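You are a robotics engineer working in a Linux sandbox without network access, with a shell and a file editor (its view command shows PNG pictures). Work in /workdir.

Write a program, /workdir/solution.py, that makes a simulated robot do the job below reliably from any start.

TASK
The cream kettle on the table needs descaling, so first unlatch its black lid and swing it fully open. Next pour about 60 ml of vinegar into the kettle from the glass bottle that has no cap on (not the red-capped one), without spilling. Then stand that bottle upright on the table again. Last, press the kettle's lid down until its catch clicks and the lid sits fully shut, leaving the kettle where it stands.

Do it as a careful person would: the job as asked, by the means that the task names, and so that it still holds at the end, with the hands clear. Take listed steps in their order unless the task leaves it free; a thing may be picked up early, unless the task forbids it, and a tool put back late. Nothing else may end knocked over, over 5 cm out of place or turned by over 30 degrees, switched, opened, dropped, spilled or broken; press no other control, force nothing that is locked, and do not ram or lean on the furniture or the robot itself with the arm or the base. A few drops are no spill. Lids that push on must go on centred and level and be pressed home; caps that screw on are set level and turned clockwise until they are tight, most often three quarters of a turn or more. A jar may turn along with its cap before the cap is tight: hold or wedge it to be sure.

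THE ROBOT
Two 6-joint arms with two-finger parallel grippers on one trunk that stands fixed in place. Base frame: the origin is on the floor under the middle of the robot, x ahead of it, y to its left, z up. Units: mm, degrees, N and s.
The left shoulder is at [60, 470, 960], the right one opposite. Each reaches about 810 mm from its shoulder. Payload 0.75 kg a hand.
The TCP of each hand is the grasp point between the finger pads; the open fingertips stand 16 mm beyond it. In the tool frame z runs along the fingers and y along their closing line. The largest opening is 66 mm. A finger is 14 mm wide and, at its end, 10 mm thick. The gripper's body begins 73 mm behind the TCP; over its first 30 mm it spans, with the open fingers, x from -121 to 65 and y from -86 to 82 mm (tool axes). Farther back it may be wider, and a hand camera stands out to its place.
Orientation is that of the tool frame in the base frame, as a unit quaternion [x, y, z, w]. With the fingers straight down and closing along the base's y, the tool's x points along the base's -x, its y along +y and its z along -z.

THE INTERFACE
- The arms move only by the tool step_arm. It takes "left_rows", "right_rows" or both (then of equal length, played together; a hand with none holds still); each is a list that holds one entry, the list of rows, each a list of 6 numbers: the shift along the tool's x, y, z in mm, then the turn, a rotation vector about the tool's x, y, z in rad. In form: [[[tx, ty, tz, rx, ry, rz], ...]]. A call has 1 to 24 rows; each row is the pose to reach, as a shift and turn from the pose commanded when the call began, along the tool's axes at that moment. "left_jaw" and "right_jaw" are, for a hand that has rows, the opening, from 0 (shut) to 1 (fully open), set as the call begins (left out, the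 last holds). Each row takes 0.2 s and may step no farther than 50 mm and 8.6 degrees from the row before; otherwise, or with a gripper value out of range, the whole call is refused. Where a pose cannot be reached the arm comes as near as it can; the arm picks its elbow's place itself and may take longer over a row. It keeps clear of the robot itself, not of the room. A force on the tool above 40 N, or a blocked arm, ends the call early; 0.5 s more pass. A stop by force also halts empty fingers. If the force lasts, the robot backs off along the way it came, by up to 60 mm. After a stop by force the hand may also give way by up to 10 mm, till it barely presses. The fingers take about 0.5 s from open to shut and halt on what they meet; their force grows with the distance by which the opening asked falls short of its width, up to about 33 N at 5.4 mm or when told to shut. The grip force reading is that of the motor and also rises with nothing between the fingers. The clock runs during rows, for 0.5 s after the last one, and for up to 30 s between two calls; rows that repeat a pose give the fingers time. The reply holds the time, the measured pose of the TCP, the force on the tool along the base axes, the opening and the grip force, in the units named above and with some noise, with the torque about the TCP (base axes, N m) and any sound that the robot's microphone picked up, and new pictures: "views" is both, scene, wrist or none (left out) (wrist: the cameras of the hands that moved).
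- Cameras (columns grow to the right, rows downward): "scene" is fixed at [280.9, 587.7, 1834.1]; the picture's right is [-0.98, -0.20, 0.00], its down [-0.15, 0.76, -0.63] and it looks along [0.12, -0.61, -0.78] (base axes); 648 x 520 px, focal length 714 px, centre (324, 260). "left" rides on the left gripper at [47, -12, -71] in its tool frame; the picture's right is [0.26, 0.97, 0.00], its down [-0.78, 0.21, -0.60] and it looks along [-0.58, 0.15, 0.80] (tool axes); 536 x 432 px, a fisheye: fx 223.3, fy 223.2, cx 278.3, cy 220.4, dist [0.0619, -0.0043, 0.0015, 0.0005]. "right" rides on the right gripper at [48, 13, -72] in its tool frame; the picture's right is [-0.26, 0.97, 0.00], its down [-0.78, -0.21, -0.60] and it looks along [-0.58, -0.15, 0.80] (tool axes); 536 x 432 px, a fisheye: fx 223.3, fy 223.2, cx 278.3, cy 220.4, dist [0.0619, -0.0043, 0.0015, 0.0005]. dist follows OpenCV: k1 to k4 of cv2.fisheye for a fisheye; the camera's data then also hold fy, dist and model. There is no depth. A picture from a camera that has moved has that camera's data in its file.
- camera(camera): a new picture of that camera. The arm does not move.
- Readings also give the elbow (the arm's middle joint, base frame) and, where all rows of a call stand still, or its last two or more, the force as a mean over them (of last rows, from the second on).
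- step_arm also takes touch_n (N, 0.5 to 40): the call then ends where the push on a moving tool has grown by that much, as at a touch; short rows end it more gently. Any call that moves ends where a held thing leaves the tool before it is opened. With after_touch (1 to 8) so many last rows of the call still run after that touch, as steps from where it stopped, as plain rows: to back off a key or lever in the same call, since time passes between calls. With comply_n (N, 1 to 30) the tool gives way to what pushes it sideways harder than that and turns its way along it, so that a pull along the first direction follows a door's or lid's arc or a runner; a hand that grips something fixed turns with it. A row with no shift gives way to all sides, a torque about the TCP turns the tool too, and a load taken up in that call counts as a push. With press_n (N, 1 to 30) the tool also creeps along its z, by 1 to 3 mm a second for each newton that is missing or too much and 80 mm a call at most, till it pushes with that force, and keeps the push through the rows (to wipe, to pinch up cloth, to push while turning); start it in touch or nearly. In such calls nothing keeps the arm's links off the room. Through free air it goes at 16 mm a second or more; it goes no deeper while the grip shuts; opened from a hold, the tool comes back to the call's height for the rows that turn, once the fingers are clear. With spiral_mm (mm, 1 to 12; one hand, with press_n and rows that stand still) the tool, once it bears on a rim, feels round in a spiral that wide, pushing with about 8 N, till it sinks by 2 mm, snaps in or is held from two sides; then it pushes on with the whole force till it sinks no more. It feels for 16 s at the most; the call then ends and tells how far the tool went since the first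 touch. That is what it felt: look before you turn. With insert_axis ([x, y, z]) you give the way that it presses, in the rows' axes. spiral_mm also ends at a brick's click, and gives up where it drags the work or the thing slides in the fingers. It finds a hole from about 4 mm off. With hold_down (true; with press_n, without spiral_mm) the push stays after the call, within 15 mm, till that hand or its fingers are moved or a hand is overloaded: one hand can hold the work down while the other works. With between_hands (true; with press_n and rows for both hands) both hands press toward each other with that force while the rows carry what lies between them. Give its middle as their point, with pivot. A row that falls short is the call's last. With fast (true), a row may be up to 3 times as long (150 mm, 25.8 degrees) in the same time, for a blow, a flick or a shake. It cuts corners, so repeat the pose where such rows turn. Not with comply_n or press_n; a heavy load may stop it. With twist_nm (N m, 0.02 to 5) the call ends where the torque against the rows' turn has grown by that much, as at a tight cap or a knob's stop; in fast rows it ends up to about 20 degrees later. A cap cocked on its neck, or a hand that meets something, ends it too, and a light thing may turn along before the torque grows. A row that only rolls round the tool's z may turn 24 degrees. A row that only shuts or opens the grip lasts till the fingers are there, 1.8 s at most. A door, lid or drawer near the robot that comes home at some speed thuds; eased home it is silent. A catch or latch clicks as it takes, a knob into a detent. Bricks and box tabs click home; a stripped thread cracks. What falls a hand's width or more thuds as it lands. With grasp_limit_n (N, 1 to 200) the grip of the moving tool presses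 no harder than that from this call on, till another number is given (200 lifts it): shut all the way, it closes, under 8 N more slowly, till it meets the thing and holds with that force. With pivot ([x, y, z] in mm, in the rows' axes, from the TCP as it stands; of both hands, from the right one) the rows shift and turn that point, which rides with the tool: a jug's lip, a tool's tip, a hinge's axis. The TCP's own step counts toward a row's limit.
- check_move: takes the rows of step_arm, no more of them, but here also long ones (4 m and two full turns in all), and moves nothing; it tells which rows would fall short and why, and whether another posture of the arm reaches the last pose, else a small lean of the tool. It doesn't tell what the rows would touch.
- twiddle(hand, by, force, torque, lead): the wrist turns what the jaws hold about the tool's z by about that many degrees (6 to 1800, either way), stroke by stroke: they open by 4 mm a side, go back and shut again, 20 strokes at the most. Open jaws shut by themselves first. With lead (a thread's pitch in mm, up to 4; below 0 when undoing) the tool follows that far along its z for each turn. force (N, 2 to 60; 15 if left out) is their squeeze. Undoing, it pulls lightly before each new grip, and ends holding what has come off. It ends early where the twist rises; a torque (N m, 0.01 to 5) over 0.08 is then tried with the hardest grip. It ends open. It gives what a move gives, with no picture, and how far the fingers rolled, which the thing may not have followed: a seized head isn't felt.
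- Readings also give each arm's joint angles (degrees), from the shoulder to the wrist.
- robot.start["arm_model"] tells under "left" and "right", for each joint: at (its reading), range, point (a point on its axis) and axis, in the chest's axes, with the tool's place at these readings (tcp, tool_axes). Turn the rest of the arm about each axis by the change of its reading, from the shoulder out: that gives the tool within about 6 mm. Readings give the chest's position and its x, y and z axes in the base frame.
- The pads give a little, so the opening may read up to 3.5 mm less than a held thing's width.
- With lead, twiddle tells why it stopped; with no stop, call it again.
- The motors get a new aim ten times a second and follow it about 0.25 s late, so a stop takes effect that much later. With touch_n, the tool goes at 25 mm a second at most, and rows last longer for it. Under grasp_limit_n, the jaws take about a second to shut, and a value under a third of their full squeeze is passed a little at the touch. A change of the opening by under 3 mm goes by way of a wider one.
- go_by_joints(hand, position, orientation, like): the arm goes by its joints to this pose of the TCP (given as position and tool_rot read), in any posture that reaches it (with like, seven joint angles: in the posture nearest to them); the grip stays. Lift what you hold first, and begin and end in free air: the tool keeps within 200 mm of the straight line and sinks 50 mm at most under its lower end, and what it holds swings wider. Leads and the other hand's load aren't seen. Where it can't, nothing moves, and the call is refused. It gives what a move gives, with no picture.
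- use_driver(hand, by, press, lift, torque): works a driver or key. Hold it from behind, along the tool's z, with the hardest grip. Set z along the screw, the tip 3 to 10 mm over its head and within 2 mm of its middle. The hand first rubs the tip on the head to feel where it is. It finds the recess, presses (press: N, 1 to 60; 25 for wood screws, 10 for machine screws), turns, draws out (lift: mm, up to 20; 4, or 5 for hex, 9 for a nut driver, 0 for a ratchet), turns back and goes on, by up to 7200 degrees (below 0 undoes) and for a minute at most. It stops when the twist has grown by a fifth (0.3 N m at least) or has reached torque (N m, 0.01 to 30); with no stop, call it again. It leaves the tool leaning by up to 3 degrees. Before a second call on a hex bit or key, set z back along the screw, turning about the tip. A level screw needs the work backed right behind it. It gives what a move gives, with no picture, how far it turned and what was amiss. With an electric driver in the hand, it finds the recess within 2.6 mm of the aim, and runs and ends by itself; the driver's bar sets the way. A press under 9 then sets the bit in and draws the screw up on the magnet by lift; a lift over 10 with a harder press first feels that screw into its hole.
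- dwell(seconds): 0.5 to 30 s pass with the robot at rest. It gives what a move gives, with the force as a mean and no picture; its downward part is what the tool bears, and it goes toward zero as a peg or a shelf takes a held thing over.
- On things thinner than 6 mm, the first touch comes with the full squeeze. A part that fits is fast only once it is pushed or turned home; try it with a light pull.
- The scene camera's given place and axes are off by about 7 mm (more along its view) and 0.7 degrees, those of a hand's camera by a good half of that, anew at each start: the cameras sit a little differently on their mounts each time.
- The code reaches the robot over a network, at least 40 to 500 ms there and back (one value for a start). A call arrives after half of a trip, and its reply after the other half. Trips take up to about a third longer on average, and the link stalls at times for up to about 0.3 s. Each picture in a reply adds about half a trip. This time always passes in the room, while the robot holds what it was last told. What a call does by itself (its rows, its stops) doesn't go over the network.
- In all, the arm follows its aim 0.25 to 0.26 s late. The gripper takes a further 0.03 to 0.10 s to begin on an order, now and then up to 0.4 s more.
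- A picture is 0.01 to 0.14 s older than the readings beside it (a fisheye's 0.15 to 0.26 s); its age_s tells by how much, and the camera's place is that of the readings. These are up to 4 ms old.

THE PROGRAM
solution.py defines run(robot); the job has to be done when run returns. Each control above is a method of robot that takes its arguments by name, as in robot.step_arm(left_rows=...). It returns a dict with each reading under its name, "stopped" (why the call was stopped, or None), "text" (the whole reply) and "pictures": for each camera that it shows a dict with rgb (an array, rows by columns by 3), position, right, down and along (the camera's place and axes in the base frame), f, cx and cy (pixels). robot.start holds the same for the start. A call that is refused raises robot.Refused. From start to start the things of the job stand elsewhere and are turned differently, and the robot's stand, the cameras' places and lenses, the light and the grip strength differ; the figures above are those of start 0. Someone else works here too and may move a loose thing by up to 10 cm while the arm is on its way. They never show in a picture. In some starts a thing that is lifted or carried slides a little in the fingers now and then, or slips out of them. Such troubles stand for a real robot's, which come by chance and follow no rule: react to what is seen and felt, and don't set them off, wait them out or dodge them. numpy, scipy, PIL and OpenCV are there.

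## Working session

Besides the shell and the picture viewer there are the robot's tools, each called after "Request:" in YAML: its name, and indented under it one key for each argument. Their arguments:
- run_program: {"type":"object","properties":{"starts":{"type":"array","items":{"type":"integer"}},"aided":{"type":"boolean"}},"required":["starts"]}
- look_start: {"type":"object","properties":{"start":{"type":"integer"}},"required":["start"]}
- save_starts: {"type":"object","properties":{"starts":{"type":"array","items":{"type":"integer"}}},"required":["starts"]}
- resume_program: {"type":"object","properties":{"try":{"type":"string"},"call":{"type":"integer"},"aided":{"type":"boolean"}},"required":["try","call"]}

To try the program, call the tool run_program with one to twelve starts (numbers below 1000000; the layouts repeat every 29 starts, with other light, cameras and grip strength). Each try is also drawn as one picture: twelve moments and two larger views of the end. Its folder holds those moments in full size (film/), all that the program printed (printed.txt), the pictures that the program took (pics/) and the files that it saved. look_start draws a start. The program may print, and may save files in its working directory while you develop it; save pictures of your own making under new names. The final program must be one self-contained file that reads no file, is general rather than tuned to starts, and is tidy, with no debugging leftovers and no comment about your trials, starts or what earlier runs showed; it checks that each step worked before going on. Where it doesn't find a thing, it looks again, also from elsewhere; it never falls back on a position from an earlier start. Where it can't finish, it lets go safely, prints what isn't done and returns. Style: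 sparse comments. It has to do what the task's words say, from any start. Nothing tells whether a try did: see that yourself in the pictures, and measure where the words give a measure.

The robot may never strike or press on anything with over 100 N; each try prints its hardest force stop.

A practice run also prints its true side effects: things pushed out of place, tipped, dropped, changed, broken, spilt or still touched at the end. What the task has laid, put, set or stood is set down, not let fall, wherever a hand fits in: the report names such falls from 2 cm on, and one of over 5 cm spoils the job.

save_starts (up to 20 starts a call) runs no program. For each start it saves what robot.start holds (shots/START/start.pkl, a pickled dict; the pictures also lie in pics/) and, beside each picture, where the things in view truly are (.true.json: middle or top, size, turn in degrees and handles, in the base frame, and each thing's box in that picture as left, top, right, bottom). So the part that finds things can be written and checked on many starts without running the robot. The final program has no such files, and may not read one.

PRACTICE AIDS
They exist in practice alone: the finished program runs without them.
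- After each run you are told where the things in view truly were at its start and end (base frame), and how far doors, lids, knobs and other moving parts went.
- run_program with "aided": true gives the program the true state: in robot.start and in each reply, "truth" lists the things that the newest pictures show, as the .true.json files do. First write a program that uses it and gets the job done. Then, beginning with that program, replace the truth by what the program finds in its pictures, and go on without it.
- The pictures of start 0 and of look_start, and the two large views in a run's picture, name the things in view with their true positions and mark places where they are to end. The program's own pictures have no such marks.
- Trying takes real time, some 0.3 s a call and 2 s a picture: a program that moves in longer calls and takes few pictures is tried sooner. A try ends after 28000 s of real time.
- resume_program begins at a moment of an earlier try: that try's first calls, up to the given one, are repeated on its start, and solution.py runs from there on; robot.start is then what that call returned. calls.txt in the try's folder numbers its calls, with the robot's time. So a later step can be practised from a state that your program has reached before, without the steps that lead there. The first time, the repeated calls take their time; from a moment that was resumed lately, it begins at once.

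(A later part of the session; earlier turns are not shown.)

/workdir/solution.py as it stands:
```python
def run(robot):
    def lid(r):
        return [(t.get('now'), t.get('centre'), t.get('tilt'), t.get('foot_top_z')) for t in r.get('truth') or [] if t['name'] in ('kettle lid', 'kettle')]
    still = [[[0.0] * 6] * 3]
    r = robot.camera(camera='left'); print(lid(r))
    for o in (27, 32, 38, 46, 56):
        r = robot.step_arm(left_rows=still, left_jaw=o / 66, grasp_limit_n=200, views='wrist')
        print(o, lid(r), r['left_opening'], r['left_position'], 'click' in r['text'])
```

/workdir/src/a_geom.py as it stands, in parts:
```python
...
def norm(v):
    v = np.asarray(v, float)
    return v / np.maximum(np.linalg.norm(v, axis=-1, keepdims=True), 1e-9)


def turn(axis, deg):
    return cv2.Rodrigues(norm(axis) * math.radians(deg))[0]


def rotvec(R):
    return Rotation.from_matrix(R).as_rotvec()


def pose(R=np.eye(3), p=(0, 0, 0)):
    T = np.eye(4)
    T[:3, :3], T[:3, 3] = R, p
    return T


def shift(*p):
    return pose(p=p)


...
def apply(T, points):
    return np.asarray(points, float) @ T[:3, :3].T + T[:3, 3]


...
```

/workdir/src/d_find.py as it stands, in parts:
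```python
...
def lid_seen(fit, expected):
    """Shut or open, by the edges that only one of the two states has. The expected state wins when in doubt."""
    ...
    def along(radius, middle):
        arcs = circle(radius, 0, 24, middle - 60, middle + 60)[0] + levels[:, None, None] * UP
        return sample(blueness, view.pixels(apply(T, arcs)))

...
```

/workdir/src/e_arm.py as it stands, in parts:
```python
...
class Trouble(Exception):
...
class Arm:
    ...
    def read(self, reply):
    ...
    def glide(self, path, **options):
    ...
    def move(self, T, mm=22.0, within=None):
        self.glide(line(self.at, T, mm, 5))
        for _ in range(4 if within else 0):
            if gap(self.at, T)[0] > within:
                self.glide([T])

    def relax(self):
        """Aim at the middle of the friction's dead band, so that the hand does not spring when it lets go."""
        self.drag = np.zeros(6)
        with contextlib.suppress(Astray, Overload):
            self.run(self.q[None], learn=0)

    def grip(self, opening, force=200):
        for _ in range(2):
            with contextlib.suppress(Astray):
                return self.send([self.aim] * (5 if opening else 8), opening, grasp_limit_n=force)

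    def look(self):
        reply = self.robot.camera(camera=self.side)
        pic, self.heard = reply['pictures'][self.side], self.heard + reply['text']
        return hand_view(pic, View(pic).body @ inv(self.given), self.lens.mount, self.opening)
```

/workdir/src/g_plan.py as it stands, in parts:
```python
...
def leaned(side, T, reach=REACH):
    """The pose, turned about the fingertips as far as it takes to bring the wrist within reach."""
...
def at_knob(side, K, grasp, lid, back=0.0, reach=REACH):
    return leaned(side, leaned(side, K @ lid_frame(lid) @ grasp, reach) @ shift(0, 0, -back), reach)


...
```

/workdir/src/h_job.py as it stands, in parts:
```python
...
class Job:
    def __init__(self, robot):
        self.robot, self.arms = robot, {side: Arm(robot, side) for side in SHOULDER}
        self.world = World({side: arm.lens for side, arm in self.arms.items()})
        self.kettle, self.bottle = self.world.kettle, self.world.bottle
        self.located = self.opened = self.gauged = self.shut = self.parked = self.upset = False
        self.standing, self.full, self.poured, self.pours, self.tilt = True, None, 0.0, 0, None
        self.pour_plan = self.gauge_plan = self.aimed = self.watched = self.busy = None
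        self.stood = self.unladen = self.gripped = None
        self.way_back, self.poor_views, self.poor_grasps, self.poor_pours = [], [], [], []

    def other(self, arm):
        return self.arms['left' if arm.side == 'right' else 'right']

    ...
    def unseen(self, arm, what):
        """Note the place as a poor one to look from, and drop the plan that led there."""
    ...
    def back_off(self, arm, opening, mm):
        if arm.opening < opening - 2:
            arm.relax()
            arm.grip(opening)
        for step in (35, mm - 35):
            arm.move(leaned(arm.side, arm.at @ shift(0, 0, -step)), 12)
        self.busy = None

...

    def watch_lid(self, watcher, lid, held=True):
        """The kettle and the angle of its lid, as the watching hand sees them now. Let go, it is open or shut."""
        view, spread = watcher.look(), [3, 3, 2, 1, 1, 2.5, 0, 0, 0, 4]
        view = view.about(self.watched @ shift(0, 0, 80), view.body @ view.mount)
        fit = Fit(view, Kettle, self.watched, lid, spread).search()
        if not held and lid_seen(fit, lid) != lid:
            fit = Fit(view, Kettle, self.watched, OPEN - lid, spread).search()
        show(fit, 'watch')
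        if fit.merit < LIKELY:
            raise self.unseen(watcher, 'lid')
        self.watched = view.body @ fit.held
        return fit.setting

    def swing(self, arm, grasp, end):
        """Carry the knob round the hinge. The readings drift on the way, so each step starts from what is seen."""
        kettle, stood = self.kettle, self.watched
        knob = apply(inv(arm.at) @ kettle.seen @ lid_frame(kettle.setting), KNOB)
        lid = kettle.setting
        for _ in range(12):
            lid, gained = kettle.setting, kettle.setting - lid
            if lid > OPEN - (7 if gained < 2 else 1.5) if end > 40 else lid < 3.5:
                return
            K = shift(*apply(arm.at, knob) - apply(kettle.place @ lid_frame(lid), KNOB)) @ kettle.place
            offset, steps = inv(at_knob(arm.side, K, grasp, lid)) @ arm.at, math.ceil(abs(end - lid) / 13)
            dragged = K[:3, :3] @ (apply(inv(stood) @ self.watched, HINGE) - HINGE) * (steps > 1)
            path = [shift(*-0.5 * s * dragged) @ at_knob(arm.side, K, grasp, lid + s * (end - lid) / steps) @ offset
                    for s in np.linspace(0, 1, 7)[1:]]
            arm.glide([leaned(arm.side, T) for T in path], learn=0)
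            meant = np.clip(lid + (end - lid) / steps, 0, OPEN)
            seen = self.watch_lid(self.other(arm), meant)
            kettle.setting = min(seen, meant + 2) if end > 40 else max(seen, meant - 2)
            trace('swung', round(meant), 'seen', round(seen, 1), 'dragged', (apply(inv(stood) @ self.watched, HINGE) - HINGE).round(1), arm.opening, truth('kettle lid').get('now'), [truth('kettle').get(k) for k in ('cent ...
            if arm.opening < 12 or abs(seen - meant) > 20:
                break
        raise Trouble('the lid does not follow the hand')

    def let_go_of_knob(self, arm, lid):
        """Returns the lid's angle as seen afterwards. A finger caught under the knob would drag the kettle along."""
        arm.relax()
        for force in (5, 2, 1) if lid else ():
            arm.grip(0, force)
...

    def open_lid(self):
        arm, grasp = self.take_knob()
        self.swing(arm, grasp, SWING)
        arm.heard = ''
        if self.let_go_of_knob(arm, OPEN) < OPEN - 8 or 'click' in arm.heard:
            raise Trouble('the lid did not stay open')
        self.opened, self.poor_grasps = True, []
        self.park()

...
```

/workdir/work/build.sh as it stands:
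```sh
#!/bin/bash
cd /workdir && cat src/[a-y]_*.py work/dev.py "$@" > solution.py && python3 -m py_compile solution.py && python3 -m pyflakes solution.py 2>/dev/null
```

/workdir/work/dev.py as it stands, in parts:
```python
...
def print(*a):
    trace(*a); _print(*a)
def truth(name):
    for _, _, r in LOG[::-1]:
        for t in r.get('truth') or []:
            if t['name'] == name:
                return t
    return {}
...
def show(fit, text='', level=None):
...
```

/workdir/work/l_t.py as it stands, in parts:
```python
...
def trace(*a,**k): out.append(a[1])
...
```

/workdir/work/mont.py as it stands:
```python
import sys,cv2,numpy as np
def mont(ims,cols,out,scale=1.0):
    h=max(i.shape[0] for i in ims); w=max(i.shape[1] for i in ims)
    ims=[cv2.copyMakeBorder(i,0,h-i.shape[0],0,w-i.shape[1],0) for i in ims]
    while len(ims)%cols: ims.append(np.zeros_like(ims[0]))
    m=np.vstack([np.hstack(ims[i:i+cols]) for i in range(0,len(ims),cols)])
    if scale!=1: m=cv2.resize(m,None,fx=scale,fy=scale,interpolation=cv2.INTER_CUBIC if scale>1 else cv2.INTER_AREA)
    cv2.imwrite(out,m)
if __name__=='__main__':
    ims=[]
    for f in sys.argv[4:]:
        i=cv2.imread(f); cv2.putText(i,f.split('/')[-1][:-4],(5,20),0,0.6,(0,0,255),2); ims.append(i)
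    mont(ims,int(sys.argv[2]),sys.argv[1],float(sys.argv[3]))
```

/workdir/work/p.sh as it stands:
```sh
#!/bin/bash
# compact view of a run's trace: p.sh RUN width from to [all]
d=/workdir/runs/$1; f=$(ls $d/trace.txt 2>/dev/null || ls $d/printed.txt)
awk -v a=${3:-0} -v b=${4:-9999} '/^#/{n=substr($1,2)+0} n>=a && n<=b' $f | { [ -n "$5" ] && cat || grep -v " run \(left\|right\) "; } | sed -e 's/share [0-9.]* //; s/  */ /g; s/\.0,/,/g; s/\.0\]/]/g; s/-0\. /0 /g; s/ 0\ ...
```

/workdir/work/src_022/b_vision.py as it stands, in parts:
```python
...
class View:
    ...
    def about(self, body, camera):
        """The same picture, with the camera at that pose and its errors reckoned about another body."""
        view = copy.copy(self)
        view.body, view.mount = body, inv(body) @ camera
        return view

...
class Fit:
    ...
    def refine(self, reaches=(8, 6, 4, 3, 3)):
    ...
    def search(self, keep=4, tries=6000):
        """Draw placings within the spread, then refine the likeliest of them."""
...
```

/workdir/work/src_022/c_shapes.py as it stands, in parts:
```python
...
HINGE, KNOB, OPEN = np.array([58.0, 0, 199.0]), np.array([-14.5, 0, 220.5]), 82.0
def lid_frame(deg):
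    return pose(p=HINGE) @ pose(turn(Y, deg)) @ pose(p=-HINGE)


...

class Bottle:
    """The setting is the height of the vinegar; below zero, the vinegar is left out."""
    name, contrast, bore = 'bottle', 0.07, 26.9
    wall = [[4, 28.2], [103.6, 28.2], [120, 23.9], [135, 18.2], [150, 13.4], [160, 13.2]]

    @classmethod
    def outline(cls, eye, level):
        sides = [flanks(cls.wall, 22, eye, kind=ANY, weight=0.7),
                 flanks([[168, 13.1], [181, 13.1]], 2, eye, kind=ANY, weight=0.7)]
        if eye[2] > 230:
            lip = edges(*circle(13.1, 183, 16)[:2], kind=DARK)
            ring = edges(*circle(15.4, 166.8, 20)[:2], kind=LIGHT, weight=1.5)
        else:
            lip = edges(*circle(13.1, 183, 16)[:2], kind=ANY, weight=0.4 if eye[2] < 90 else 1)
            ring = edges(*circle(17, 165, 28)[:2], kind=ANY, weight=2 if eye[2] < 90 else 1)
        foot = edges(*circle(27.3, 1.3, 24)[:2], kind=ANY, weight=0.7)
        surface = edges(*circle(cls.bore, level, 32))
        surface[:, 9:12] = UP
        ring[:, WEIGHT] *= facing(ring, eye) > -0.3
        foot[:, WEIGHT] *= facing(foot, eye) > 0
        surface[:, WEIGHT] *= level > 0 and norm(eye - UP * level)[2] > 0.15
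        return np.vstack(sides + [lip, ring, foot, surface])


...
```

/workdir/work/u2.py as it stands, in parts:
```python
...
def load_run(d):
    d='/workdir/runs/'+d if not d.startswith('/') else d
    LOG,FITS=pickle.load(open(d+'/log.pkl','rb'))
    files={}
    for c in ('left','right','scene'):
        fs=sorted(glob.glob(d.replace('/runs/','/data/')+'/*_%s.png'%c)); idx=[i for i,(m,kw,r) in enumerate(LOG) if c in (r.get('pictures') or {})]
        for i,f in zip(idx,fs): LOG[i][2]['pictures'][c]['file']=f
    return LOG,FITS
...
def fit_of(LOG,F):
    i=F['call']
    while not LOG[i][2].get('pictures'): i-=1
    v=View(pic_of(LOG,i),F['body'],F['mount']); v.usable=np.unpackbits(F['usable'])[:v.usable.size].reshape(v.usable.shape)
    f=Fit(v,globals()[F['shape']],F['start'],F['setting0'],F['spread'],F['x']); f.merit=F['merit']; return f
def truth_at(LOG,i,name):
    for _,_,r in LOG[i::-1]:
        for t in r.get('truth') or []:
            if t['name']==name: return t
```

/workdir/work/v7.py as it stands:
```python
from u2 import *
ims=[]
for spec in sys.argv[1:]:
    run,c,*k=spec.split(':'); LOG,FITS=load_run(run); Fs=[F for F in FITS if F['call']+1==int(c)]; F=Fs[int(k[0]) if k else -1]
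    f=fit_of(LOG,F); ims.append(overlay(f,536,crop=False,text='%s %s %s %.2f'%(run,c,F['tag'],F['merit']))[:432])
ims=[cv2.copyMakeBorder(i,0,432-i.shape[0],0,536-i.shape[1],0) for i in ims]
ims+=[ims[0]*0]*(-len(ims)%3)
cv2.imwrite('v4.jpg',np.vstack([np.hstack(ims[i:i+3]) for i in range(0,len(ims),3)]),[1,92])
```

View /workdir/work/v4.jpg

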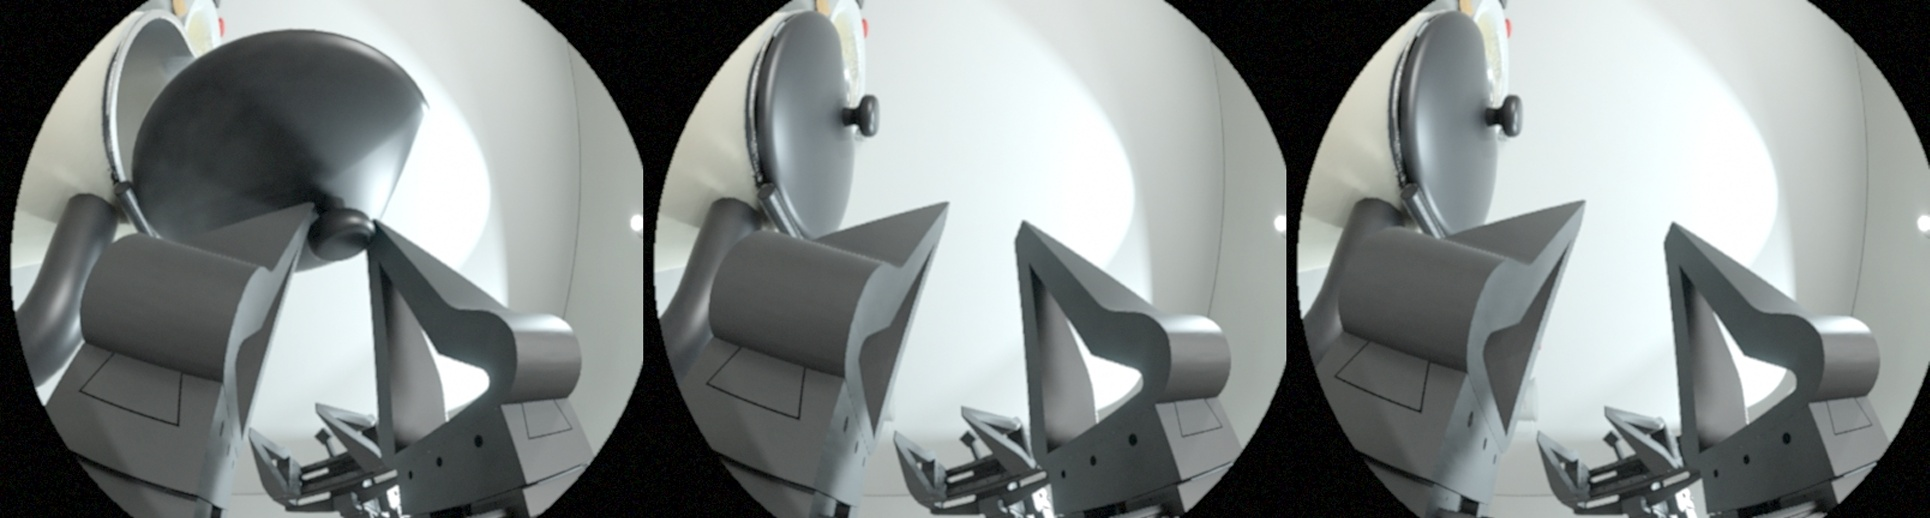

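```bash
cd /workdir; work/build.sh; cat work/u2.py; ls runs | tr '\n' ' '; nproc
```

```text
import json,pickle,sys,glob,time,os
sys.path.insert(0,'/workdir/work')
from mont import mont
for _f in sorted(glob.glob('/workdir/src/[a-y]_*.py')): exec(compile(open(_f).read(),_f,'exec'))
np.set_printoptions(suppress=True, linewidth=200)
def start(i):
    s=pickle.load(open(f'/workdir/shots/{i}/start.pkl','rb')); t={}
    for c in ['left','right','scene']:
        for th in json.load(open(f'/workdir/shots/{i}/pics/000_{c}.true.json'))['things']: t[th['name']]=th
    return s,t
def tool(r,c): return pose(Rotation.from_quat(r[c+'_tool_rot']).as_matrix(),r[c+'_position'])
def gam(im,g=0.55): return (255*(np.clip(im,0,255)/255.)**g).astype(np.uint8)
def kpose(t):
    pv=np.array(t['kettle lid']['pivot'],float); k=np.array(t['kettle']['centre'],float)
    h=heading(t['kettle']['yaw']); p=((pv-58*h)+(k-28*h))/2
    return pose(turn(UP,t['kettle']['yaw']),[p[0],p[1],820])
def bpose(t): c=t['vinegar bottle']['centre']; return shift(c[0],c[1],820)
COL=[(0,0,255),(0,200,0),(255,0,255),(255,128,0)]
def overlay(fit,size=480,g=0.75,text='',crop=True,pad=12):
    v=fit.view; E=moved(fit.in_camera(fit.x),fit.outline()); uv,n=v.project(E); ok=v.shows(uv)
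    im=gam(v.rgb[:,:,::-1],g); lo=np.array([0,0]); uv,n,E=uv[ok],n[ok],E[ok]
    if crop and len(uv):
        lo=np.maximum(uv.min(0)-pad,0).astype(int); hi=np.minimum(uv.max(0)+pad,im.shape[1::-1]).astype(int); im=im[lo[1]:hi[1],lo[0]:hi[0]]
    sc=size/max(im.shape[:2]); im=cv2.resize(im,None,fx=sc,fy=sc,interpolation=cv2.INTER_CUBIC)
    for p,m,k in zip((uv-lo+.5)*sc-.5,n,E[:,KIND]):
        t=np.array([-m[1],m[0]])*2.2
        cv2.line(im,tuple(((p-t)*16).astype(int)),tuple(((p+t)*16).astype(int)),COL[int(k)],1,cv2.LINE_AA,4)
    cv2.putText(im,text,(4,16),0,0.5,(0,0,255),1,cv2.LINE_AA)
    return im
def trace(*a,quiet=False): quiet or print('   ',*a)
def show(*a): pass
from PIL import Image
def load_run(d):
    d='/workdir/runs/'+d if not d.startswith('/') else d
    LOG,FITS=pickle.load(open(d+'/log.pkl','rb'))
    files={}
    for c in ('left','right','scene'):
        fs=sorted(glob.glob(d.replace('/runs/','/data/')+'/*_%s.png'%c)); idx=[i for i,(m,kw,r) in enumerate(LOG) if c in (r.get('pictures') or {})]
        for i,f in zip(idx,fs): LOG[i][2]['pictures'][c]['file']=f
    return LOG,FITS
def pic_of(LOG,i,c=None):
    ps=LOG[i][2]['pictures']; p=ps[c] if c else list(ps.values())[0]
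    return dict(p,rgb=np.array(Image.open(p['file']).convert('RGB')))
def fit_of(LOG,F):
    i=F['call']
    while not LOG[i][2].get('pictures'): i-=1
    v=View(pic_of(LOG,i),F['body'],F['mount']); v.usable=np.unpackbits(F['usable'])[:v.usable.size].reshape(v.usable.shape)
    f=Fit(v,globals()[F['shape']],F['start'],F['setting0'],F['spread'],F['x']); f.merit=F['merit']; return f
def truth_at(LOG,i,name):
    for _,_,r in LOG[i::-1]:
        for t in r.get('truth') or []:
            if t['name']==name: return t
003_start0 004_start0 005_start9 006_start0 006_start9 007_start9 008_start9 009_start9 010_start9 011_start0 011_start9 012_start1 012_start10 012_start2 012_start3 013_start1 013_start3 014_start10 015_start1 015_start10 015_start4 015_start5 016_start5 017_start1 017_start10 017_start11 017_start4 017_start5 017_start6 017_start7 017_start8 018_start1 018_start10 018_start4 018_start8 019_start8 020_start8 021_start12 021_start13 021_start14 021_start8 022_start13 023_start14 023_start15 023_start16 023_start17 023_start18 023_start19 024_start16 024_start20 024_start21 024_start22 024_start23 024_start24 024_start25 024_start26 024_start27 024_start28 025_start10 025_start15 025_start23 025_start24 025_start25 025_start26 025_start27 026_start23 027_start23 2
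```

```bash
cd /workdir/work; cat > t_drag.py <<'E'
from u2 import *
class Pot(Kettle):
    @classmethod
    def outline(cls, eye, deg):
        E = super().outline(eye, deg)
        return E[~E[:, 9:12].any(1) & (E[:, 2] < 185)]
import re
res=[]
for run in sys.argv[1:]:
    LOG,FITS=load_run(run)
    i=0
    while i<len(FITS):
        if FITS[i]['tag']=='watch' and FITS[i-1]['tag']=='track':
            j=i
            while FITS[j]['tag']!='sight': j-=1
            ref=FITS[j-1]; f0=fit_of(LOG,ref); W0=f0.view.body@f0.held
            def body(F,W,lid):
                f=fit_of(LOG,F); v=f.view; v=v.about(W@shift(0,0,80), v.body@v.mount)
                g=Fit(v,Pot,W,lid,[3,3,2,1,1,2.5,0,0,0,0]).refine((4,3,3,2,2)); W=v.body@g.held
                return g,W,v
            g,P0,_=body(ref,W0,f0.setting); P=P0
            t0=truth_at(LOG,ref['call'],'kettle'); K0=pose(turn(UP,t0['yaw']),t0['centre'])
            print(run,'swing at',FITS[i]['call'],'cam in kettle',(inv(W0)@f0.view.body@f0.view.mount)[:3,3].round(), 'body-vs-full',(apply(inv(W0)@P0,HINGE)-HINGE).round(1))
            while i<len(FITS) and FITS[i]['tag']=='watch':
                F=FITS[i]; f=fit_of(LOG,F); W=f.view.body@f.held
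                g,P,v=body(F,P,f.setting)
                t=truth_at(LOG,F['call'],'kettle'); l=truth_at(LOG,F['call'],'kettle lid')
                l0=truth_at(LOG,ref['call'],'kettle lid')
                true=K0[:3,:3].T@(np.array(l['pivot'])-l0['pivot'])
                old=apply(inv(W0)@W,HINGE)-HINGE; new=apply(inv(P0)@P,HINGE)-HINGE
                Wn=P@inv(P0)@W0; v=v.about(Wn@shift(0,0,80), v.body@v.mount)
                h=Fit(v,Kettle,Wn,F['setting0'],[0]*9+[4]).search(tries=300)
                print('   true',true.round(1),'old',old.round(1),'new',new.round(1),'tilt',t['tilt'],np.degrees(rotvec((inv(P0)@P)[:3,:3])).round(1),'lid',l['now'],'old %.1f new %.1f'%(f.setting-l['now'],h.setting-l['now']), 'merit %.2f'%g.merit)
                res.append([*(old-true),*(new-true),f.setting-l['now'],h.setting-l['now']])
                i+=1
        i+=1
res=np.array(res); print('rms',np.sqrt((res**2).mean(0)).round(2),'max',np.abs(res).max(0).round(1))
E
time python3 t_drag.py 025_start23 025_start15 2>&1 | cut -c1-200
```

```text
025_start23 swing at 16 cam in kettle [153. 247. 296.] body-vs-full [ 0.2 -0.1 -0.6]
   true [0. 0. 0.] old [ 0.  -0.  -0.5] new [-0.   0.2 -0.5] tilt 0 [-0.2  0.1 -0. ] lid 9.0 old 1.1 new 1.1 merit 0.60
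   true [0. 0. 0.] old [-0.  -0.9 -0.4] new [ 0.1  0.2 -0.9] tilt 0 [-0.4  0.2 -0.1] lid 18.1 old 1.6 new 2.9 merit 0.60
   true [0. 0. 0.] old [-0.3 -1.  -0.2] new [ 0.   0.7 -1.2] tilt 0 [-0.5  0.2 -0.1] lid 26.3 old 1.1 new 3.6 merit 0.60
   true [0. 0. 0.] old [-0.5 -0.8  0.2] new [-0.   0.8 -1.3] tilt 0 [-0.6  0.2 -0.2] lid 36.0 old 1.9 new 4.2 merit 0.60
   true [0. 0. 0.] old [-0.3 -1.2  0.7] new [ 0.1  0.8 -1.4] tilt 0 [-0.6  0.2 -0.2] lid 46.4 old 1.6 new 4.0 merit 0.60
   true [0. 0. 0.] old [-0.4 -2.3  1.6] new [ 0.1  0.7 -1.4] tilt 0 [-0.6  0.3 -0.3] lid 56.3 old 0.9 new 3.7 merit 0.59
   true [0. 0. 0.] old [-0.1 -2.9  1.4] new [ 0.1  0.8 -1.4] tilt 0 [-0.6  0.3 -0.3] lid 64.6 old 0.5 new 3.5 merit 0.59
   true [0.7 0.7 0. ] old [-0.7 -3.4  1.1] new [-0.3  1.1 -1.3] tilt 0 [-0.7  0.3 -0.3] lid 73.9 old 1.0 new 3.5 merit 0.59
   true [0.7 0.7 0. ] old [ 0.1 -4.8  0.3] new [ 0.   1.3 -1.4] tilt 0 [-0.7  0.3 -0.1] lid 82.0 old 0.2 new 3.1 merit 0.59
   true [0.7 0.7 0. ] old [-0.7 -0.4 -0. ] new [-0.   1.3 -1.5] tilt 0 [-0.7  0.3 -0.1] lid -0.0 old -0.6 new 1.2 merit 0.59
   true [0.7 0.7 0. ] old [-0.5  0.1 -0.2] new [ 0.   1.3 -1.6] tilt 0 [-0.7  0.3 -0.2] lid -0.0 old -0.0 new 1.5 merit 0.59
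025_start23 swing at 65 cam in kettle [ 80. 286. 296.] body-vs-full [ 0.3  0.4 -0. ]
   true [-0.7 -0.7  0. ] old [-0.1  0.8 -0.2] new [-0.   0.5 -0. ] tilt 0 [-0.2 -0.  -0.2] lid 9.1 old 1.1 new 0.5 merit 0.50
   true [-0.7 -0.7  0. ] old [-0.2  0.8  0.4] new [0.1 0.6 0.1] tilt 0 [-0.2 -0.  -0.2] lid 17.3 old 1.2 new 1.2 merit 0.50
   true [-0.7 -0.7  0. ] old [-0.5  0.4  0.7] new [-0.   0.7  0.1] tilt 0 [-0.3 -0.  -0.1] lid 25.8 old 1.0 new 1.5 merit 0.50
   true [-0.7 -0.7  0. ] old [-0.8  0.   0.8] new [-0.1  0.9  0.1] tilt 0 [-0.3 -0.  -0.1] lid 34.2 old 1.3 new 2.0 merit 0.50
   true [-0.7 -0.7  0. ] old [-0.5  0.1  0.6] new [-0.1  1.4 -0. ] tilt 0 [-0.4  0.  -0. ] lid 43.6 old 1.4 new 2.4 merit 0.50
   true [-0.7 -0.7  0. ] old [-0.5  0.1  0.7] new [-0.1  1.6  0. ] tilt 0 [-0.4 -0.  -0.1] lid 51.5 old 2.5 new 3.7 merit 0.51
   true [-0.7 -0.7  0. ] old [-0.6  0.1  0.8] new [-0.1  1.5  0.2] tilt 0 [-0.4 -0.  -0.1] lid 59.7 old 3.3 new 4.2 merit 0.51
   true [-0.7 -0.7  0. ] old [-0.6  0.4  0.9] new [-0.1  1.6  0.2] tilt 0 [-0.5 -0.  -0.2] lid 68.5 old 4.4 new 4.2 merit 0.51
   true [-0.7 -0.7  0. ] old [-0.3  0.2  0.8] new [-0.2  1.6  0.4] tilt 0 [-0.5 -0.  -0.2] lid 73.7 old 6.2 new 5.9 merit 0.51
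   true [-0.7 -0.7  0. ] old [ 0.2 -0.3  0.4] new [-0.3  1.8  0.4] tilt 0 [-0.5 -0.  -0.2] lid 78.4 old 6.1 new 6.8 merit 0.50
   true [-0.7 -0.7  0. ] old [ 0.4 -0.5  0.2] new [-0.2  1.9  0.3] tilt 0 [-0.6  0.  -0.1] lid 81.8 old 2.5 new 4.2 merit 0.50
   true [-0.7 -0.7  0. ] old [ 0.9 -1.4 -0.2] new [-0.1  1.9  0.2] tilt 0 [-0.6  0.  -0.1] lid 81.8 old 1.8 new 0.5 merit 0.50
025_start23 swing at 455 cam in kettle [ 76. 295. 295.] body-vs-full [-0.5  0.8  0. ]
   true [0.7 0.7 0. ] old [ 0.1 -0.3  0.2] new [0.3 0.7 0. ] tilt 0 [-0.2 -0.1  0. ] lid 70.3 old -0.5 new -0.2 merit 0.50
   true [0.7 0.7 0. ] old [ 0.5 -1.7  0.1] new [0.2 1.3 0.1] tilt 0 [-0.4 -0.1  0.1] lid 60.4 old -2.1 new 0.1 merit 0.51
   true [1.5 1.3 0. ] old [ 1.8 -2.7 -0.2] new [1.2 2.4 0.1] tilt 0 [-0.6 -0.1  0.7] lid 50.5 old -3.9 new 0.1 merit 0.51
   true [1.5 1.3 0. ] old [ 1.8 -3.3 -0.6] new [1.3 3.1 0.2] tilt 0 [-0.7 -0.1  0.9] lid 40.6 old -3.8 new 0.1 merit 0.50
   true [1.5 1.3 0. ] old [ 2.1 -3.8 -1.1] new [1.2 3.5 0.3] tilt 0 [-0.8 -0.1  1. ] lid 29.7 old -4.1 new 0.1 merit 0.51
   true [1.5 1.3 0. ] old [ 2.1 -4.  -1.3] new [1.1 3.9 0.4] tilt 0 [-0.8 -0.1  1. ] lid 21.9 old -4.3 new 0.0 merit 0.51
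   true [1.5 1.3 0. ] old [ 1.8 -4.5 -1.6] new [0.5 4.  0.6] tilt 0 [-0.9 -0.2  0.9] lid 15.0 old -4.6 new -14.3 merit 0.51
   true [1.5 1.3 0. ] old [ 1.2 -3.  -1.6] new [0.  4.3 0.8] tilt 0 [-1.  -0.3  0.8] lid 7.5 old -9.3 new -7.2 merit 0.50
   true [1.5 1.3 0. ] old [ 0.8 -0.8 -0.6] new [0.5 4.3 1.1] tilt 0 [-1.1 -0.3  0.8] lid -0.0 old -0.7 new 0.1 merit 0.51
   true [1.5 1.3 0. ] old [0.2 1.5 0. ] new [0.4 4.4 1.1] tilt 0 [-1.2 -0.3  0.9] lid -0.0 old 0.3 new 0.1 merit 0.50
025_start15 swing at 16 cam in kettle [-242.  165.  301.] body-vs-full [ 0.1 -0.2 -0. ]
   true [-0.3 -0.9  0. ] old [-0.2 -0.5  0.2] new [-0.1 -0.3 -0.1] tilt 0 [ 0.   0.  -0.3] lid 9.7 old -1.2 new -1.0 merit 0.64
   true [-0.3 -0.9  0. ] old [ 0.3 -2.2  0. ] new [-0.1 -1.7 -0.2] tilt 0 [ 0.2 -0.  -1.2] lid 20.6 old -1.7 new -1.3 merit 0.64
   true [0. 0. 0.] old [ 1.1 -4.6 -0.7] new [-0.1 -1.6 -0.3] tilt 0 [ 0.2  0.1 -1.4] lid 27.1 old 0.9 new 1.8 merit 0.64
   true [-0.9  0.3  0. ] old [ 1.2 -4.3 -0.2] new [-0.1 -1.6  0.1] tilt 0 [-0.   0.1 -1.8] lid 33.4 old 0.3 new 0.8 merit 0.64
   true [-1.9  0.7  1. ] old [ 0.9 -2.6  0. ] new [-0.7 -1.5  0.2] tilt 1 [-0.2  0.2 -2.5] lid 40.1 old 2.4 new 2.2 merit 0.65
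   true [-2.8  1.   1. ] old [-0.8 -1.4  1. ] new [-1.6 -1.2  0.4] tilt 1 [-0.4  0.3 -2.9] lid 48.6 old 3.0 new 2.6 merit 0.65
   true [-3.8  1.3  1. ] old [-1.4 -0.4  1. ] new [-2.7 -1.3  0.2] tilt 1 [-0.6  0.3 -3.6] lid 56.9 old 4.8 new 5.4 merit 0.64
   true [-6.9  1.3  2. ] old [-3.6 -0.6  0.6] new [-4.8 -2.2 -0.2] tilt 2 [-0.6  0.4 -4.9] lid 67.9 old 4.8 new 6.3 merit 0.63
   true [-6.9  1.3  2. ] old [-3.8 -0.6  0.7] new [-5.1 -2.1  0. ] tilt 2 [-0.7  0.3 -5.2] lid 73.1 old 5.4 new 7.5 merit 0.64
   true [-6.9  1.3  2. ] old [-5.6  0.5  2.8] new [-5.3 -1.4  0.2] tilt 2 [-0.9  0.3 -5.4] lid 79.5 old 3.3 new 7.9 merit 0.63
   true [-6.7 -4.   0. ] old [-6.6 -3.1  2. ] new [-6.4 -4.6  0.3] tilt 0 [-0.2 -0.  -6.1] lid -0.0 old -2.3 new -0.1 merit 0.66
   true [-6.7 -4.   0. ] old [-6.6 -3.3  1.4] new [-6.5 -5.6  0.1] tilt 0 [-0.  -0.1 -6.6] lid -0.0 old -1.7 new -0.2 merit 0.67
025_start15 swing at 66 cam in kettle [ 312. -157.  259.] body-vs-full [ 0.3 -0.  -0.4]
   true [-0.5 -1.9  0. ] old [-1.2 -2.2  0.1] new [-1.2 -2.3  0.4] tilt 0 [ 0.3 -0.1 -0.4] lid 10.3 old 1.4 new 1.3 merit 0.64
   true [-0.2 -1.   0. ] old [-0.5 -1.4  0.6] new [-0.4 -1.4  0.1] tilt 0 [ 0.1  0.1 -0.2] lid 21.3 old 1.6 new 1.8 merit 0.65
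   true [-0.2 -1.   0. ] old [-0.  -1.3  1. ] new [-0.  -1.5  0.1] tilt 0 [ 0.1  0.1 -0.3] lid 33.0 old 1.5 new 2.1 merit 0.64
   true [-0.2 -1.   0. ] old [-0.1 -1.2  1.1] new [-0.  -1.6  0.2] tilt 0 [ 0.1  0.2 -0.3] lid 46.0 old 2.0 new 2.7 merit 0.64
   true [-0.2 -1.   0. ] old [ 0.4 -1.3  1.3] new [ 0.  -1.4  0. ] tilt 0 [ 0.1  0.2 -0.4] lid 59.4 old 1.7 new 2.8 merit 0.64
   true [ 0.7 -1.2  0. ] old [ 1.1 -1.1  1.4] new [ 0. -1. -0.] tilt 0 [-0.   0.1 -0.1] lid 72.8 old 1.9 new 3.5 merit 0.65
   true [3.2 0.2 0. ] old [3.7 0.  1.7] new [ 1.5  0.2 -0.6] tilt 0 [-0.2  0.4  1.6] lid 82.0 old 1.5 new 4.6 merit 0.68
   true [ 1.9 -0.5  0. ] old [ 3.7 -0.7  1.2] new [ 1.8 -0.4 -1. ] tilt 0 [-0.   0.3  2.2] lid 82.0 old 1.0 new 3.5 merit 0.67
   true [ 1.9 -0.5  0. ] old [ 3.4 -0.7  1.2] new [ 1.7 -0.5 -1.1] tilt 0 [0.1 0.3 2.3] lid 82.0 old 1.4 new 3.9 merit 0.68
025_start15 swing at 252 cam in kettle [-240.  156.  290.] body-vs-full [ 0.2 -2.  -1.1]
   true [0. 0. 0.] old [-0.2 -0.1  0.3] new [ 0.1 -0.5 -0.2] tilt 0 [-0.1 -0.2 -0.7] lid 70.8 old 0.4 new 0.5 merit 0.64
   true [0. 0. 0.] old [-1.1 -0.1  1. ] new [ 0.2 -0.7 -0.8] tilt 0 [-0.2 -0.3 -0.9] lid 60.1 old 0.4 new 1.3 merit 0.64
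   true [0. 0. 0.] old [-1.2 -1.4  0.8] new [ 0.2 -0.6 -1.1] tilt 0 [-0.3 -0.3 -1. ] lid 50.0 old -0.1 new 0.3 merit 0.65
   true [0. 0. 0.] old [-0.7 -3.1 -0.6] new [-0.4 -0.8 -1.2] tilt 0 [-0.3 -0.4 -1. ] lid 38.1 old -0.0 new -0.0 merit 0.65
   true [0. 0. 0.] old [ 0.4 -4.3 -2. ] new [-0.5 -0.6 -1.2] tilt 0 [-0.3 -0.5 -1. ] lid 28.5 old -0.0 new 0.4 merit 0.65
   true [0.3 1.  0. ] old [-0.1 -1.8 -1.6] new [-0.7  0.5 -0.9] tilt 0 [-0.6 -0.5 -1. ] lid 18.5 old -2.2 new -2.2 merit 0.65
   true [-0.3 -1.   0. ] old [-1.3 -1.7 -1.6] new [-1.7 -0.1 -0.9] tilt 0 [-0.4 -0.6 -0.8] lid 9.5 old -1.8 new -1.8 merit 0.64
   true [-1.2 -0.7  0. ] old [-1.9 -0.2 -1.6] new [-2.  -1.2 -1. ] tilt 0 [-0.3 -0.7 -1.5] lid 1.3 old -1.9 new -2.4 merit 0.66
   true [-1.2 -0.7  0. ] old [-1.7 -0.4 -1.6] new [-1.8 -1.8 -1. ] tilt 0 [-0.3 -0.6 -2.1] lid -0.0 old -1.9 new -2.1 merit 0.66
   true [-1.2 -0.7  0. ] old [-1.2 -0.7 -1.7] new [-2.1 -1.9 -0.8] tilt 0 [-0.3 -0.7 -2.3] lid -0.0 old -2.0 new -2.1 merit 0.66
rms [1.08 2.32 1.   0.78 1.63 0.87 2.73 3.62] max [ 3.3  5.8  2.   2.2  3.6  2.2  9.3 14.3]
real	1m27.225s
user	1m30.353s
sys	0m0.758s
```

```bash
cd /workdir/work; cat > t_drag.py <<'E'
from u2 import *
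class Pot(Kettle):
    @classmethod
    def outline(cls, eye, deg):
        E = super().outline(eye, deg)
        return E[~E[:, 9:12].any(1) & (E[:, 2] < 185)]
res=[]
for run in sys.argv[2:]:
    LOG,FITS=load_run(run)
    i=0
    while i<len(FITS):
        if FITS[i]['tag']=='watch' and FITS[i-1]['tag']=='track':
            j=i
            while FITS[j]['tag']!='sight': j-=1
            ref=FITS[j-1]
            if ref['tag']!='sight': i+=1; continue
            f0=fit_of(LOG,ref); W0=f0.view.body@f0.held
            def body(F,lid,shape=Pot):
                f=fit_of(LOG,F); v=f.view; v=v.about(W0@shift(0,0,80), v.body@v.mount)
                g=Fit(v,shape,W0,lid,[3,3,2,1,1,2.5,0,0,0,4*(shape is Kettle)])
                g=g.refine((6,4,3,3,2)) if shape is Pot else g.search(tries=3000)
                return g,v.body@g.held
            g,P0=body(ref,f0.setting)
            t0=truth_at(LOG,ref['call'],'kettle'); K0=pose(turn(UP,t0['yaw']),t0['centre'])
            while i<len(FITS) and FITS[i]['tag']=='watch':
                F=FITS[i]; f=fit_of(LOG,F); W=f.view.body@f.held
                g,P=body(F,f.setting); h,Q=body(F,F['setting0'],Kettle)
                l=truth_at(LOG,F['call'],'kettle lid'); l0=truth_at(LOG,ref['call'],'kettle lid')
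                true=K0[:3,:3].T@(np.array(l['pivot'])-l0['pivot'])
                d=lambda A,B: apply(inv(A)@B,HINGE)-HINGE
                res.append([*true,*d(W0,W),*d(P0,P),*d(W0,Q),l['now'],F['setting0'],f.setting,h.setting])
                i+=1
        i+=1
np.save(sys.argv[1],np.array(res))
E
(python3 t_drag.py d1 025_start23 025_start15 025_start24 025_start27 024_start23 023_start18 &  python3 t_drag.py d2 025_start26 025_start25 024_start20 024_start21 024_start22 024_start28 023_start14 023_start17 023_start19; wait) 2>&1 | tail; python3 - <<'E'
import numpy as np
np.set_printoptions(suppress=True,precision=2,linewidth=200)
r=np.vstack([np.load('/workdir/work/d1.npy'),np.load('/workdir/work/d2.npy')]); t=r[:,:3]
print(len(r),'true rms',np.sqrt((t**2).mean(0)))
for n,a in (('old',3),('body',6),('anch',9)):
    e=r[:,a:a+3]-t; print(n,np.sqrt((e**2).mean(0)),np.abs(e).max(0),'slope',(r[:,a:a+3]*t).sum(0)/(t*t).sum(0))
for n,a in (('meant',13),('old',14),('anch',15)):
    e=r[:,a]-r[:,12]; print(n,e.mean(),e.std(),np.percentile(e,[1,5,50,95,99]))
E
```

```text
335 true rms [1.55 1.31 0.23]
old [1.43 2.16 0.97] [3.9  5.84 2.66] slope [1.14 0.09 0.61]
body [0.68 0.73 0.46] [3.24 3.61 3.65] slope [ 0.8   0.7  -0.58]
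anch [1.13 1.52 0.68] [3.97 4.14 2.79] slope [0.89 0.48 0.34]
meant 0.14032843313949298 5.180824111561906 [-7.81 -4.89  0.    4.59  5.98]
old -0.1278628998926067 5.184052270837849 [-7.17 -3.46  0.11  3.57  5.32]
anch 0.06075104864209243 5.2744354303367915 [-6.86 -2.72  0.31  3.66  5.96]
```

```bash
cd /workdir; python3 - <<'E'
import re
p='src/h_job.py'; s=open(p).read()
a=s.index('    def watch_lid('); b=s.index('    def open_lid(')
s=s[:a]+'''    def watch_lid(self, watcher, lid, held=True):
        """The lid's angle as the watching hand sees it now; also notes where the hinge is. Let go, it is open or shut."""
        view, spread = watcher.look(), [3, 3, 2, 1, 1, 2.5, 0, 0, 0, 4]
        view = view.about(self.watched @ shift(0, 0, 80), view.body @ view.mount)
        fit = Fit(view, Kettle, self.watched, lid, spread).search()
        if not held and lid_seen(fit, lid) != lid:
            fit = Fit(view, Kettle, self.watched, OPEN - lid, spread).search()
        show(fit, 'watch')
        if fit.merit < LIKELY:
            raise self.unseen(watcher, 'lid')
        pot = Fit(view, Pot, self.watched, fit.setting0, spread, fit.x).refine((4, 3, 3, 2, 2))
        self.hinge = apply(inv(self.watched) @ view.body @ pot.held, HINGE)
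        return fit.setting

    def swing(self, arm, grasp, end):
        """Carry the knob round the hinge. The readings drift on the way, so each step starts from what is seen."""
        kettle, lid = self.kettle, self.kettle.setting
        knob = apply(inv(arm.at) @ kettle.seen @ lid_frame(lid), KNOB)
        offset = inv(at_knob(arm.side, kettle.seen, grasp, lid)) @ arm.at
        self.watch_lid(self.other(arm), lid)
        rest = self.hinge
        for _ in range(13):
            lid, gained = kettle.setting, kettle.setting - lid
            if lid > OPEN - (7 if gained < 2 else 1.5) if end > 40 else lid < 3.5:
                return
            K = shift(*apply(arm.at, knob) - apply(kettle.seen @ lid_frame(lid), KNOB)) @ kettle.seen
            steps, path = math.ceil(abs(end - lid) / 13), []
            dragged = (self.hinge - rest) * (steps > 1)
            for s in np.linspace(0, 1, 7)[1:]:
                deg = lid + s * (end - lid) / steps
                R = (at_knob(arm.side, K, grasp, deg) @ offset)[:3, :3]
                path.append(leaned(arm.side, pose(R, apply(K, apply(lid_frame(deg), KNOB) - 0.5 * s * dragged) - R @ knob)))
            arm.glide(path, learn=0)
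            meant = np.clip(deg, 0, OPEN)
            seen = self.watch_lid(self.other(arm), meant)
            kettle.setting = min(seen, meant + 2) if end > 40 else max(seen, meant - 2)
            trace('swung', round(meant), 'seen', round(seen, 1), 'dragged', (self.hinge - rest).round(1), arm.opening, truth('kettle lid').get('now'), [truth('kettle').get(k) for k in ('centre', 'yaw', 'tilt')])
            if arm.opening < 12 or abs(seen - meant) > 20:
                break
        raise Trouble('the lid does not follow the hand')

    def let_go_of_knob(self, arm, lid):
        """Returns the lid's angle as seen afterwards. A finger caught under the knob would drag the kettle along."""
        arm.relax()
        for force in (5, 2) if lid else ():
            arm.grip(0, force)
            trace('eased', force, arm.opening)
        start, rest = arm.at, self.hinge
        for opening, aside in ((56, 0), (66, 9), (66, -9)):
            arm.grip(opening)
            trace('let go', (inv(start) @ arm.at)[:3, 3].round(1))
            for back in (0, 28)[not aside:]:
                arm.move(leaned(arm.side, start @ shift(0, aside, -back)), 8)
            with contextlib.suppress(Unseen):
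                self.watch_lid(self.other(arm), lid, held=False)
                if np.linalg.norm(self.hinge - rest) < 10:
                    break
            arm.move(start, 8)
        self.back_off(arm, opening, 45)
        lid = self.watch_lid(self.other(arm), lid, held=False)
        self.kettle.setting, self.located = OPEN * (lid > 40), False
        return lid

'''+s[b:]
s=s.replace("self.pour_plan = self.gauge_plan = self.aimed = self.watched = self.busy = None","self.pour_plan = self.gauge_plan = self.aimed = self.watched = self.hinge = self.busy = None")
open(p,'w').write(s)
p='src/c_shapes.py'; s=open(p).read()
s=s.replace('''class Bottle:
''','''class Pot(Kettle):
    """The kettle below its rim, which looks the same whatever the lid does."""

    @classmethod
    def outline(cls, eye, deg):
        E = super().outline(eye, deg)
        return E[~E[:, 9:12].any(1) & (E[:, 2] < 185)]


class Bottle:
''')
open(p,'w').write(s)
E
cat work/t_plan2.py | head -50; work/p.sh 025_start27 200 125 160
```

```text
from u2 import *
home=np.array([0,-19.2,90.9,0,108.9,0.])
class R:
    def __init__(s,st): s.start=st
for i in (range(29) if len(sys.argv)<2 else map(int,sys.argv[1:])):
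    s,t=start(i); J=Job(R(s)); W=J.world; W.kettle.place=kpose(t); W.bottle.place=bpose(t); t0=time.time()
    W.kettle.setting=82; c=plan_pick(W,'right'); az,q=c[1]
    o=plan_overlook(W,'right',az,q,W.whole_arm('left',home),[]); 
    r0=[len(timed(route(W,'right',a,b,W.whole_arm('left',home)))) for a,b in ((home,o[1]),(o[1],q))]
    load=inv(at_bottle(np.eye(4),az)); W.holder,W.load='right',load
    g=plan_gauge(W,'right','left',[]); t1=time.time(); gr,gl=g[1]
    how,qs=plan_pour(W,'right',gr,[])[1]; wc,w=plan_watch(W,'right','left',how,qs,[]); t2=time.time(); out=[]
    for side,a,b,o in (('left',home,gl,gr),('left',gl,w,gr),('right',gr,qs[0],w),('right',qs[0],gr,w),('left',w,gl,gr),('left',gl,home,gr),('left',w,home,qs[0])):
        try: out.append(len(timed(route(W,side,a,b,W.whole_arm('left' if side=='right' else 'right',o)))))
        except Trouble: out.append(None)
    print(i,round(c[0]),r0,round(g[0]),gr.round(),gl.round(),how,qs[0].round(),round(wc),out,'t',round(t1-t0),round(t2-t1),round(time.time()-t2),flush=True)
#128 348s FIT sight Kettle merit 0.53 support 90 x [ 0.4 12.2 8.7 -0.9 0 -2.6 1.3 15. -0.3 0 ] setting 82.0 lid 81.8 [493, 89, 918] -11.0 0 [484, -216, 911] 0
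#128 348s lid edges [0.05 0.65]
#129 348s FIT sight Kettle merit 0.30 support 41 x [ 9.1 -15.8 -4.8 4.6 3.9 0.2 -18.5 21.4 0.6 0 ] setting 82.0 lid 81.8 [493, 89, 918] -11.0 0 [484, -216, 911] 0
#129 348s FIT wide Kettle merit 0.30 support 41 x [ 9.1 -15.8 -4.8 4.6 3.9 0.2 -18.5 21.4 0.6 0 ] setting 82.0 lid 81.8 [493, 89, 918] -11.0 0 [484, -216, 911] 0
#129 348s lid edges [0. 0.58]
#131 362s FIT track Kettle merit 0.20 support 22 x [-4.9 4.5 -1.2 0 -1. 0.3 0 0 0 0 ] setting 82.0 lid 81.8 [493, 89, 918] -11.0 0 [484, -216, 911] 0
#133 366s FIT track Kettle merit 0.22 support 22 x [-2.6 2.1 0.1 0.3 -1. -0.1 0 0 0 0 ] setting 82.0 lid 81.8 [493, 89, 918] -11.0 0 [484, -216, 911] 0
#135 372s HEARD ['heard: click']
#139 375s FIT track Kettle merit 0.08 support 8 x [-3.9 1.8 -1.4 0.3 0.1 0.1 0 0 0 0 ] setting 82.0 lid -0.0 [494, 90, 918] -11.0 0 [484, -216, 911] 0
#139 375s Trouble: lost sight of the kettle
#139 375s STEP recover
#146 398s STEP locate
#147 398s FIT locate Kettle merit 0.56 support 92 x [-0.3 0.8 5. -0.3 0.1 -0.1 -0.4 0.2 0 0 ] setting -0.0 lid -0.0 [494, 90, 918] -11.0 0 [484, -216, 911] 0
#147 398s lid edges [0.68 0.29]
#147 398s FIT locate Bottle merit 0.70 support 80 x [-0.3 -0.3 1. 0 0 -0.1 -1.3 0.5 0 1.2] setting 56.1 lid -0.0 [494, 90, 918] -11.0 0 [484, -216, 911] 0
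#147 398s STEP shut_lid
#147 398s lid plan 16.502863983903797 right (100, 15, 180)
#151 441s FIT sight Kettle merit 0.56 support 97 x [ 0.3 5.3 7.3 -2.2 0.5 -4. 4.3 16. -0.2 0 ] setting 0.0 lid -0.0 [494, 90, 918] -11.0 0 [484, -216, 911] 0
#151 441s lid edges [0.53 0.09]
#152 441s FIT sight Kettle merit 0.45 support 62 x [18.1 1.6 -8.5 -1.1 4.9 2.6 -4.7 10.4 0.3 0 ] setting -0.0 lid -0.0 [494, 90, 918] -11.0 0 [484, -216, 911] 0
#152 441s lid edges [0.63 0.02]
#152 441s lid plan 22.817215454750105 left (280, 15, 180)
#160 487s FIT sight Kettle merit 0.67 support 117 x [-5.5 1.6 -5.5 -2.9 -2.1 5.1 3.9 -1.1 0.5 0 ] setting -0.0 lid -0.0 [494, 90, 918] -11.0 0 [484, -216, 911] 0
#160 487s lid edges [0.58 0 ]
```

```bash
cd /workdir/work; python3 v7.py 025_start27:128 025_start27:129 025_start27:131 025_start27:133 025_start27:139 025_start27:152; ./p.sh 025_start27 200 126 139 all | grep " run "
```

```text
#127 348s run right 24 at [ 537.8 -26.5 1081.9] err [ 2.8 -1.2 1.1] q [ 27. 43. 63. 106. 66. 149.] trim [ 0 0.1 0.2 0.5 0 0 ] F [-22.1 -13.5 -0.9] open 48.0
#130 362s run right 5 at [ 510.9 49.2 1062.2] err [ 1.4 -1.1 0 ] q [ 34. 51. 49. 98. 61. 158.] trim [ 0.1 0.2 0 0.6 0.1 -0.1] F [-23.5 -17.8 -1.3] open 48.0
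#132 366s run right 3 at [ 512.3 74.1 1069.2] err [ 1. -0.4 0.6] q [ 37. 55. 40. 96. 57. 162.] trim [ 0.2 0 0.6 1.1 0 -0.7] F [-25.1 -21.3 -0.9] open 48.0
#134 370s run right 3 at [ 516.2 94.7 1072. ] err [ 3.6 -1.6 -0.3] q [ 38. 60. 28. 92. 54. 169.] trim [ 0.3 -0.4 1.4 1.5 0 -1.2] F [-19.4 -17.7 0.1] open 48.0
#135 372s run right 1 at [ 512. 98.6 1072.8] err [-0.6 2.3 0.5] q [ 39. 60. 29. 93. 54. 168.] trim [ 0.2 -0.7 1.8 1.5 0.1 -1.3] F [26.1 19.2 -1.8] open 48.0
#136 373s run right 1 at [ 511.2 98.4 1073.3] err [-1.4 2.1 1. ] q [ 39. 59. 30. 94. 53. 168.] trim [ 0.1 -0.5 1.6 1.4 0.3 -1.1] F [28.7 22.5 -1.1] open 48.0
#137 374s run right 1 at [ 510.3 97.4 1073.2] err [-2.3 1.1 0.9] q [ 39. 60. 30. 93. 54. 168.] trim [0 -0.6 1.7 1.4 0.2 -1.1] F [-7.7 -4.9 -3.7] open 48.0
#138 375s run right 1 at [ 511.6 96.6 1072.6] err [-1. 0.3 0.3] q [ 39. 60. 30. 93. 54. 169.] trim [0 -0.6 1.8 1.6 0.1 -1.5] F [ 3.6 2.6 -2.7] open 48.0
```

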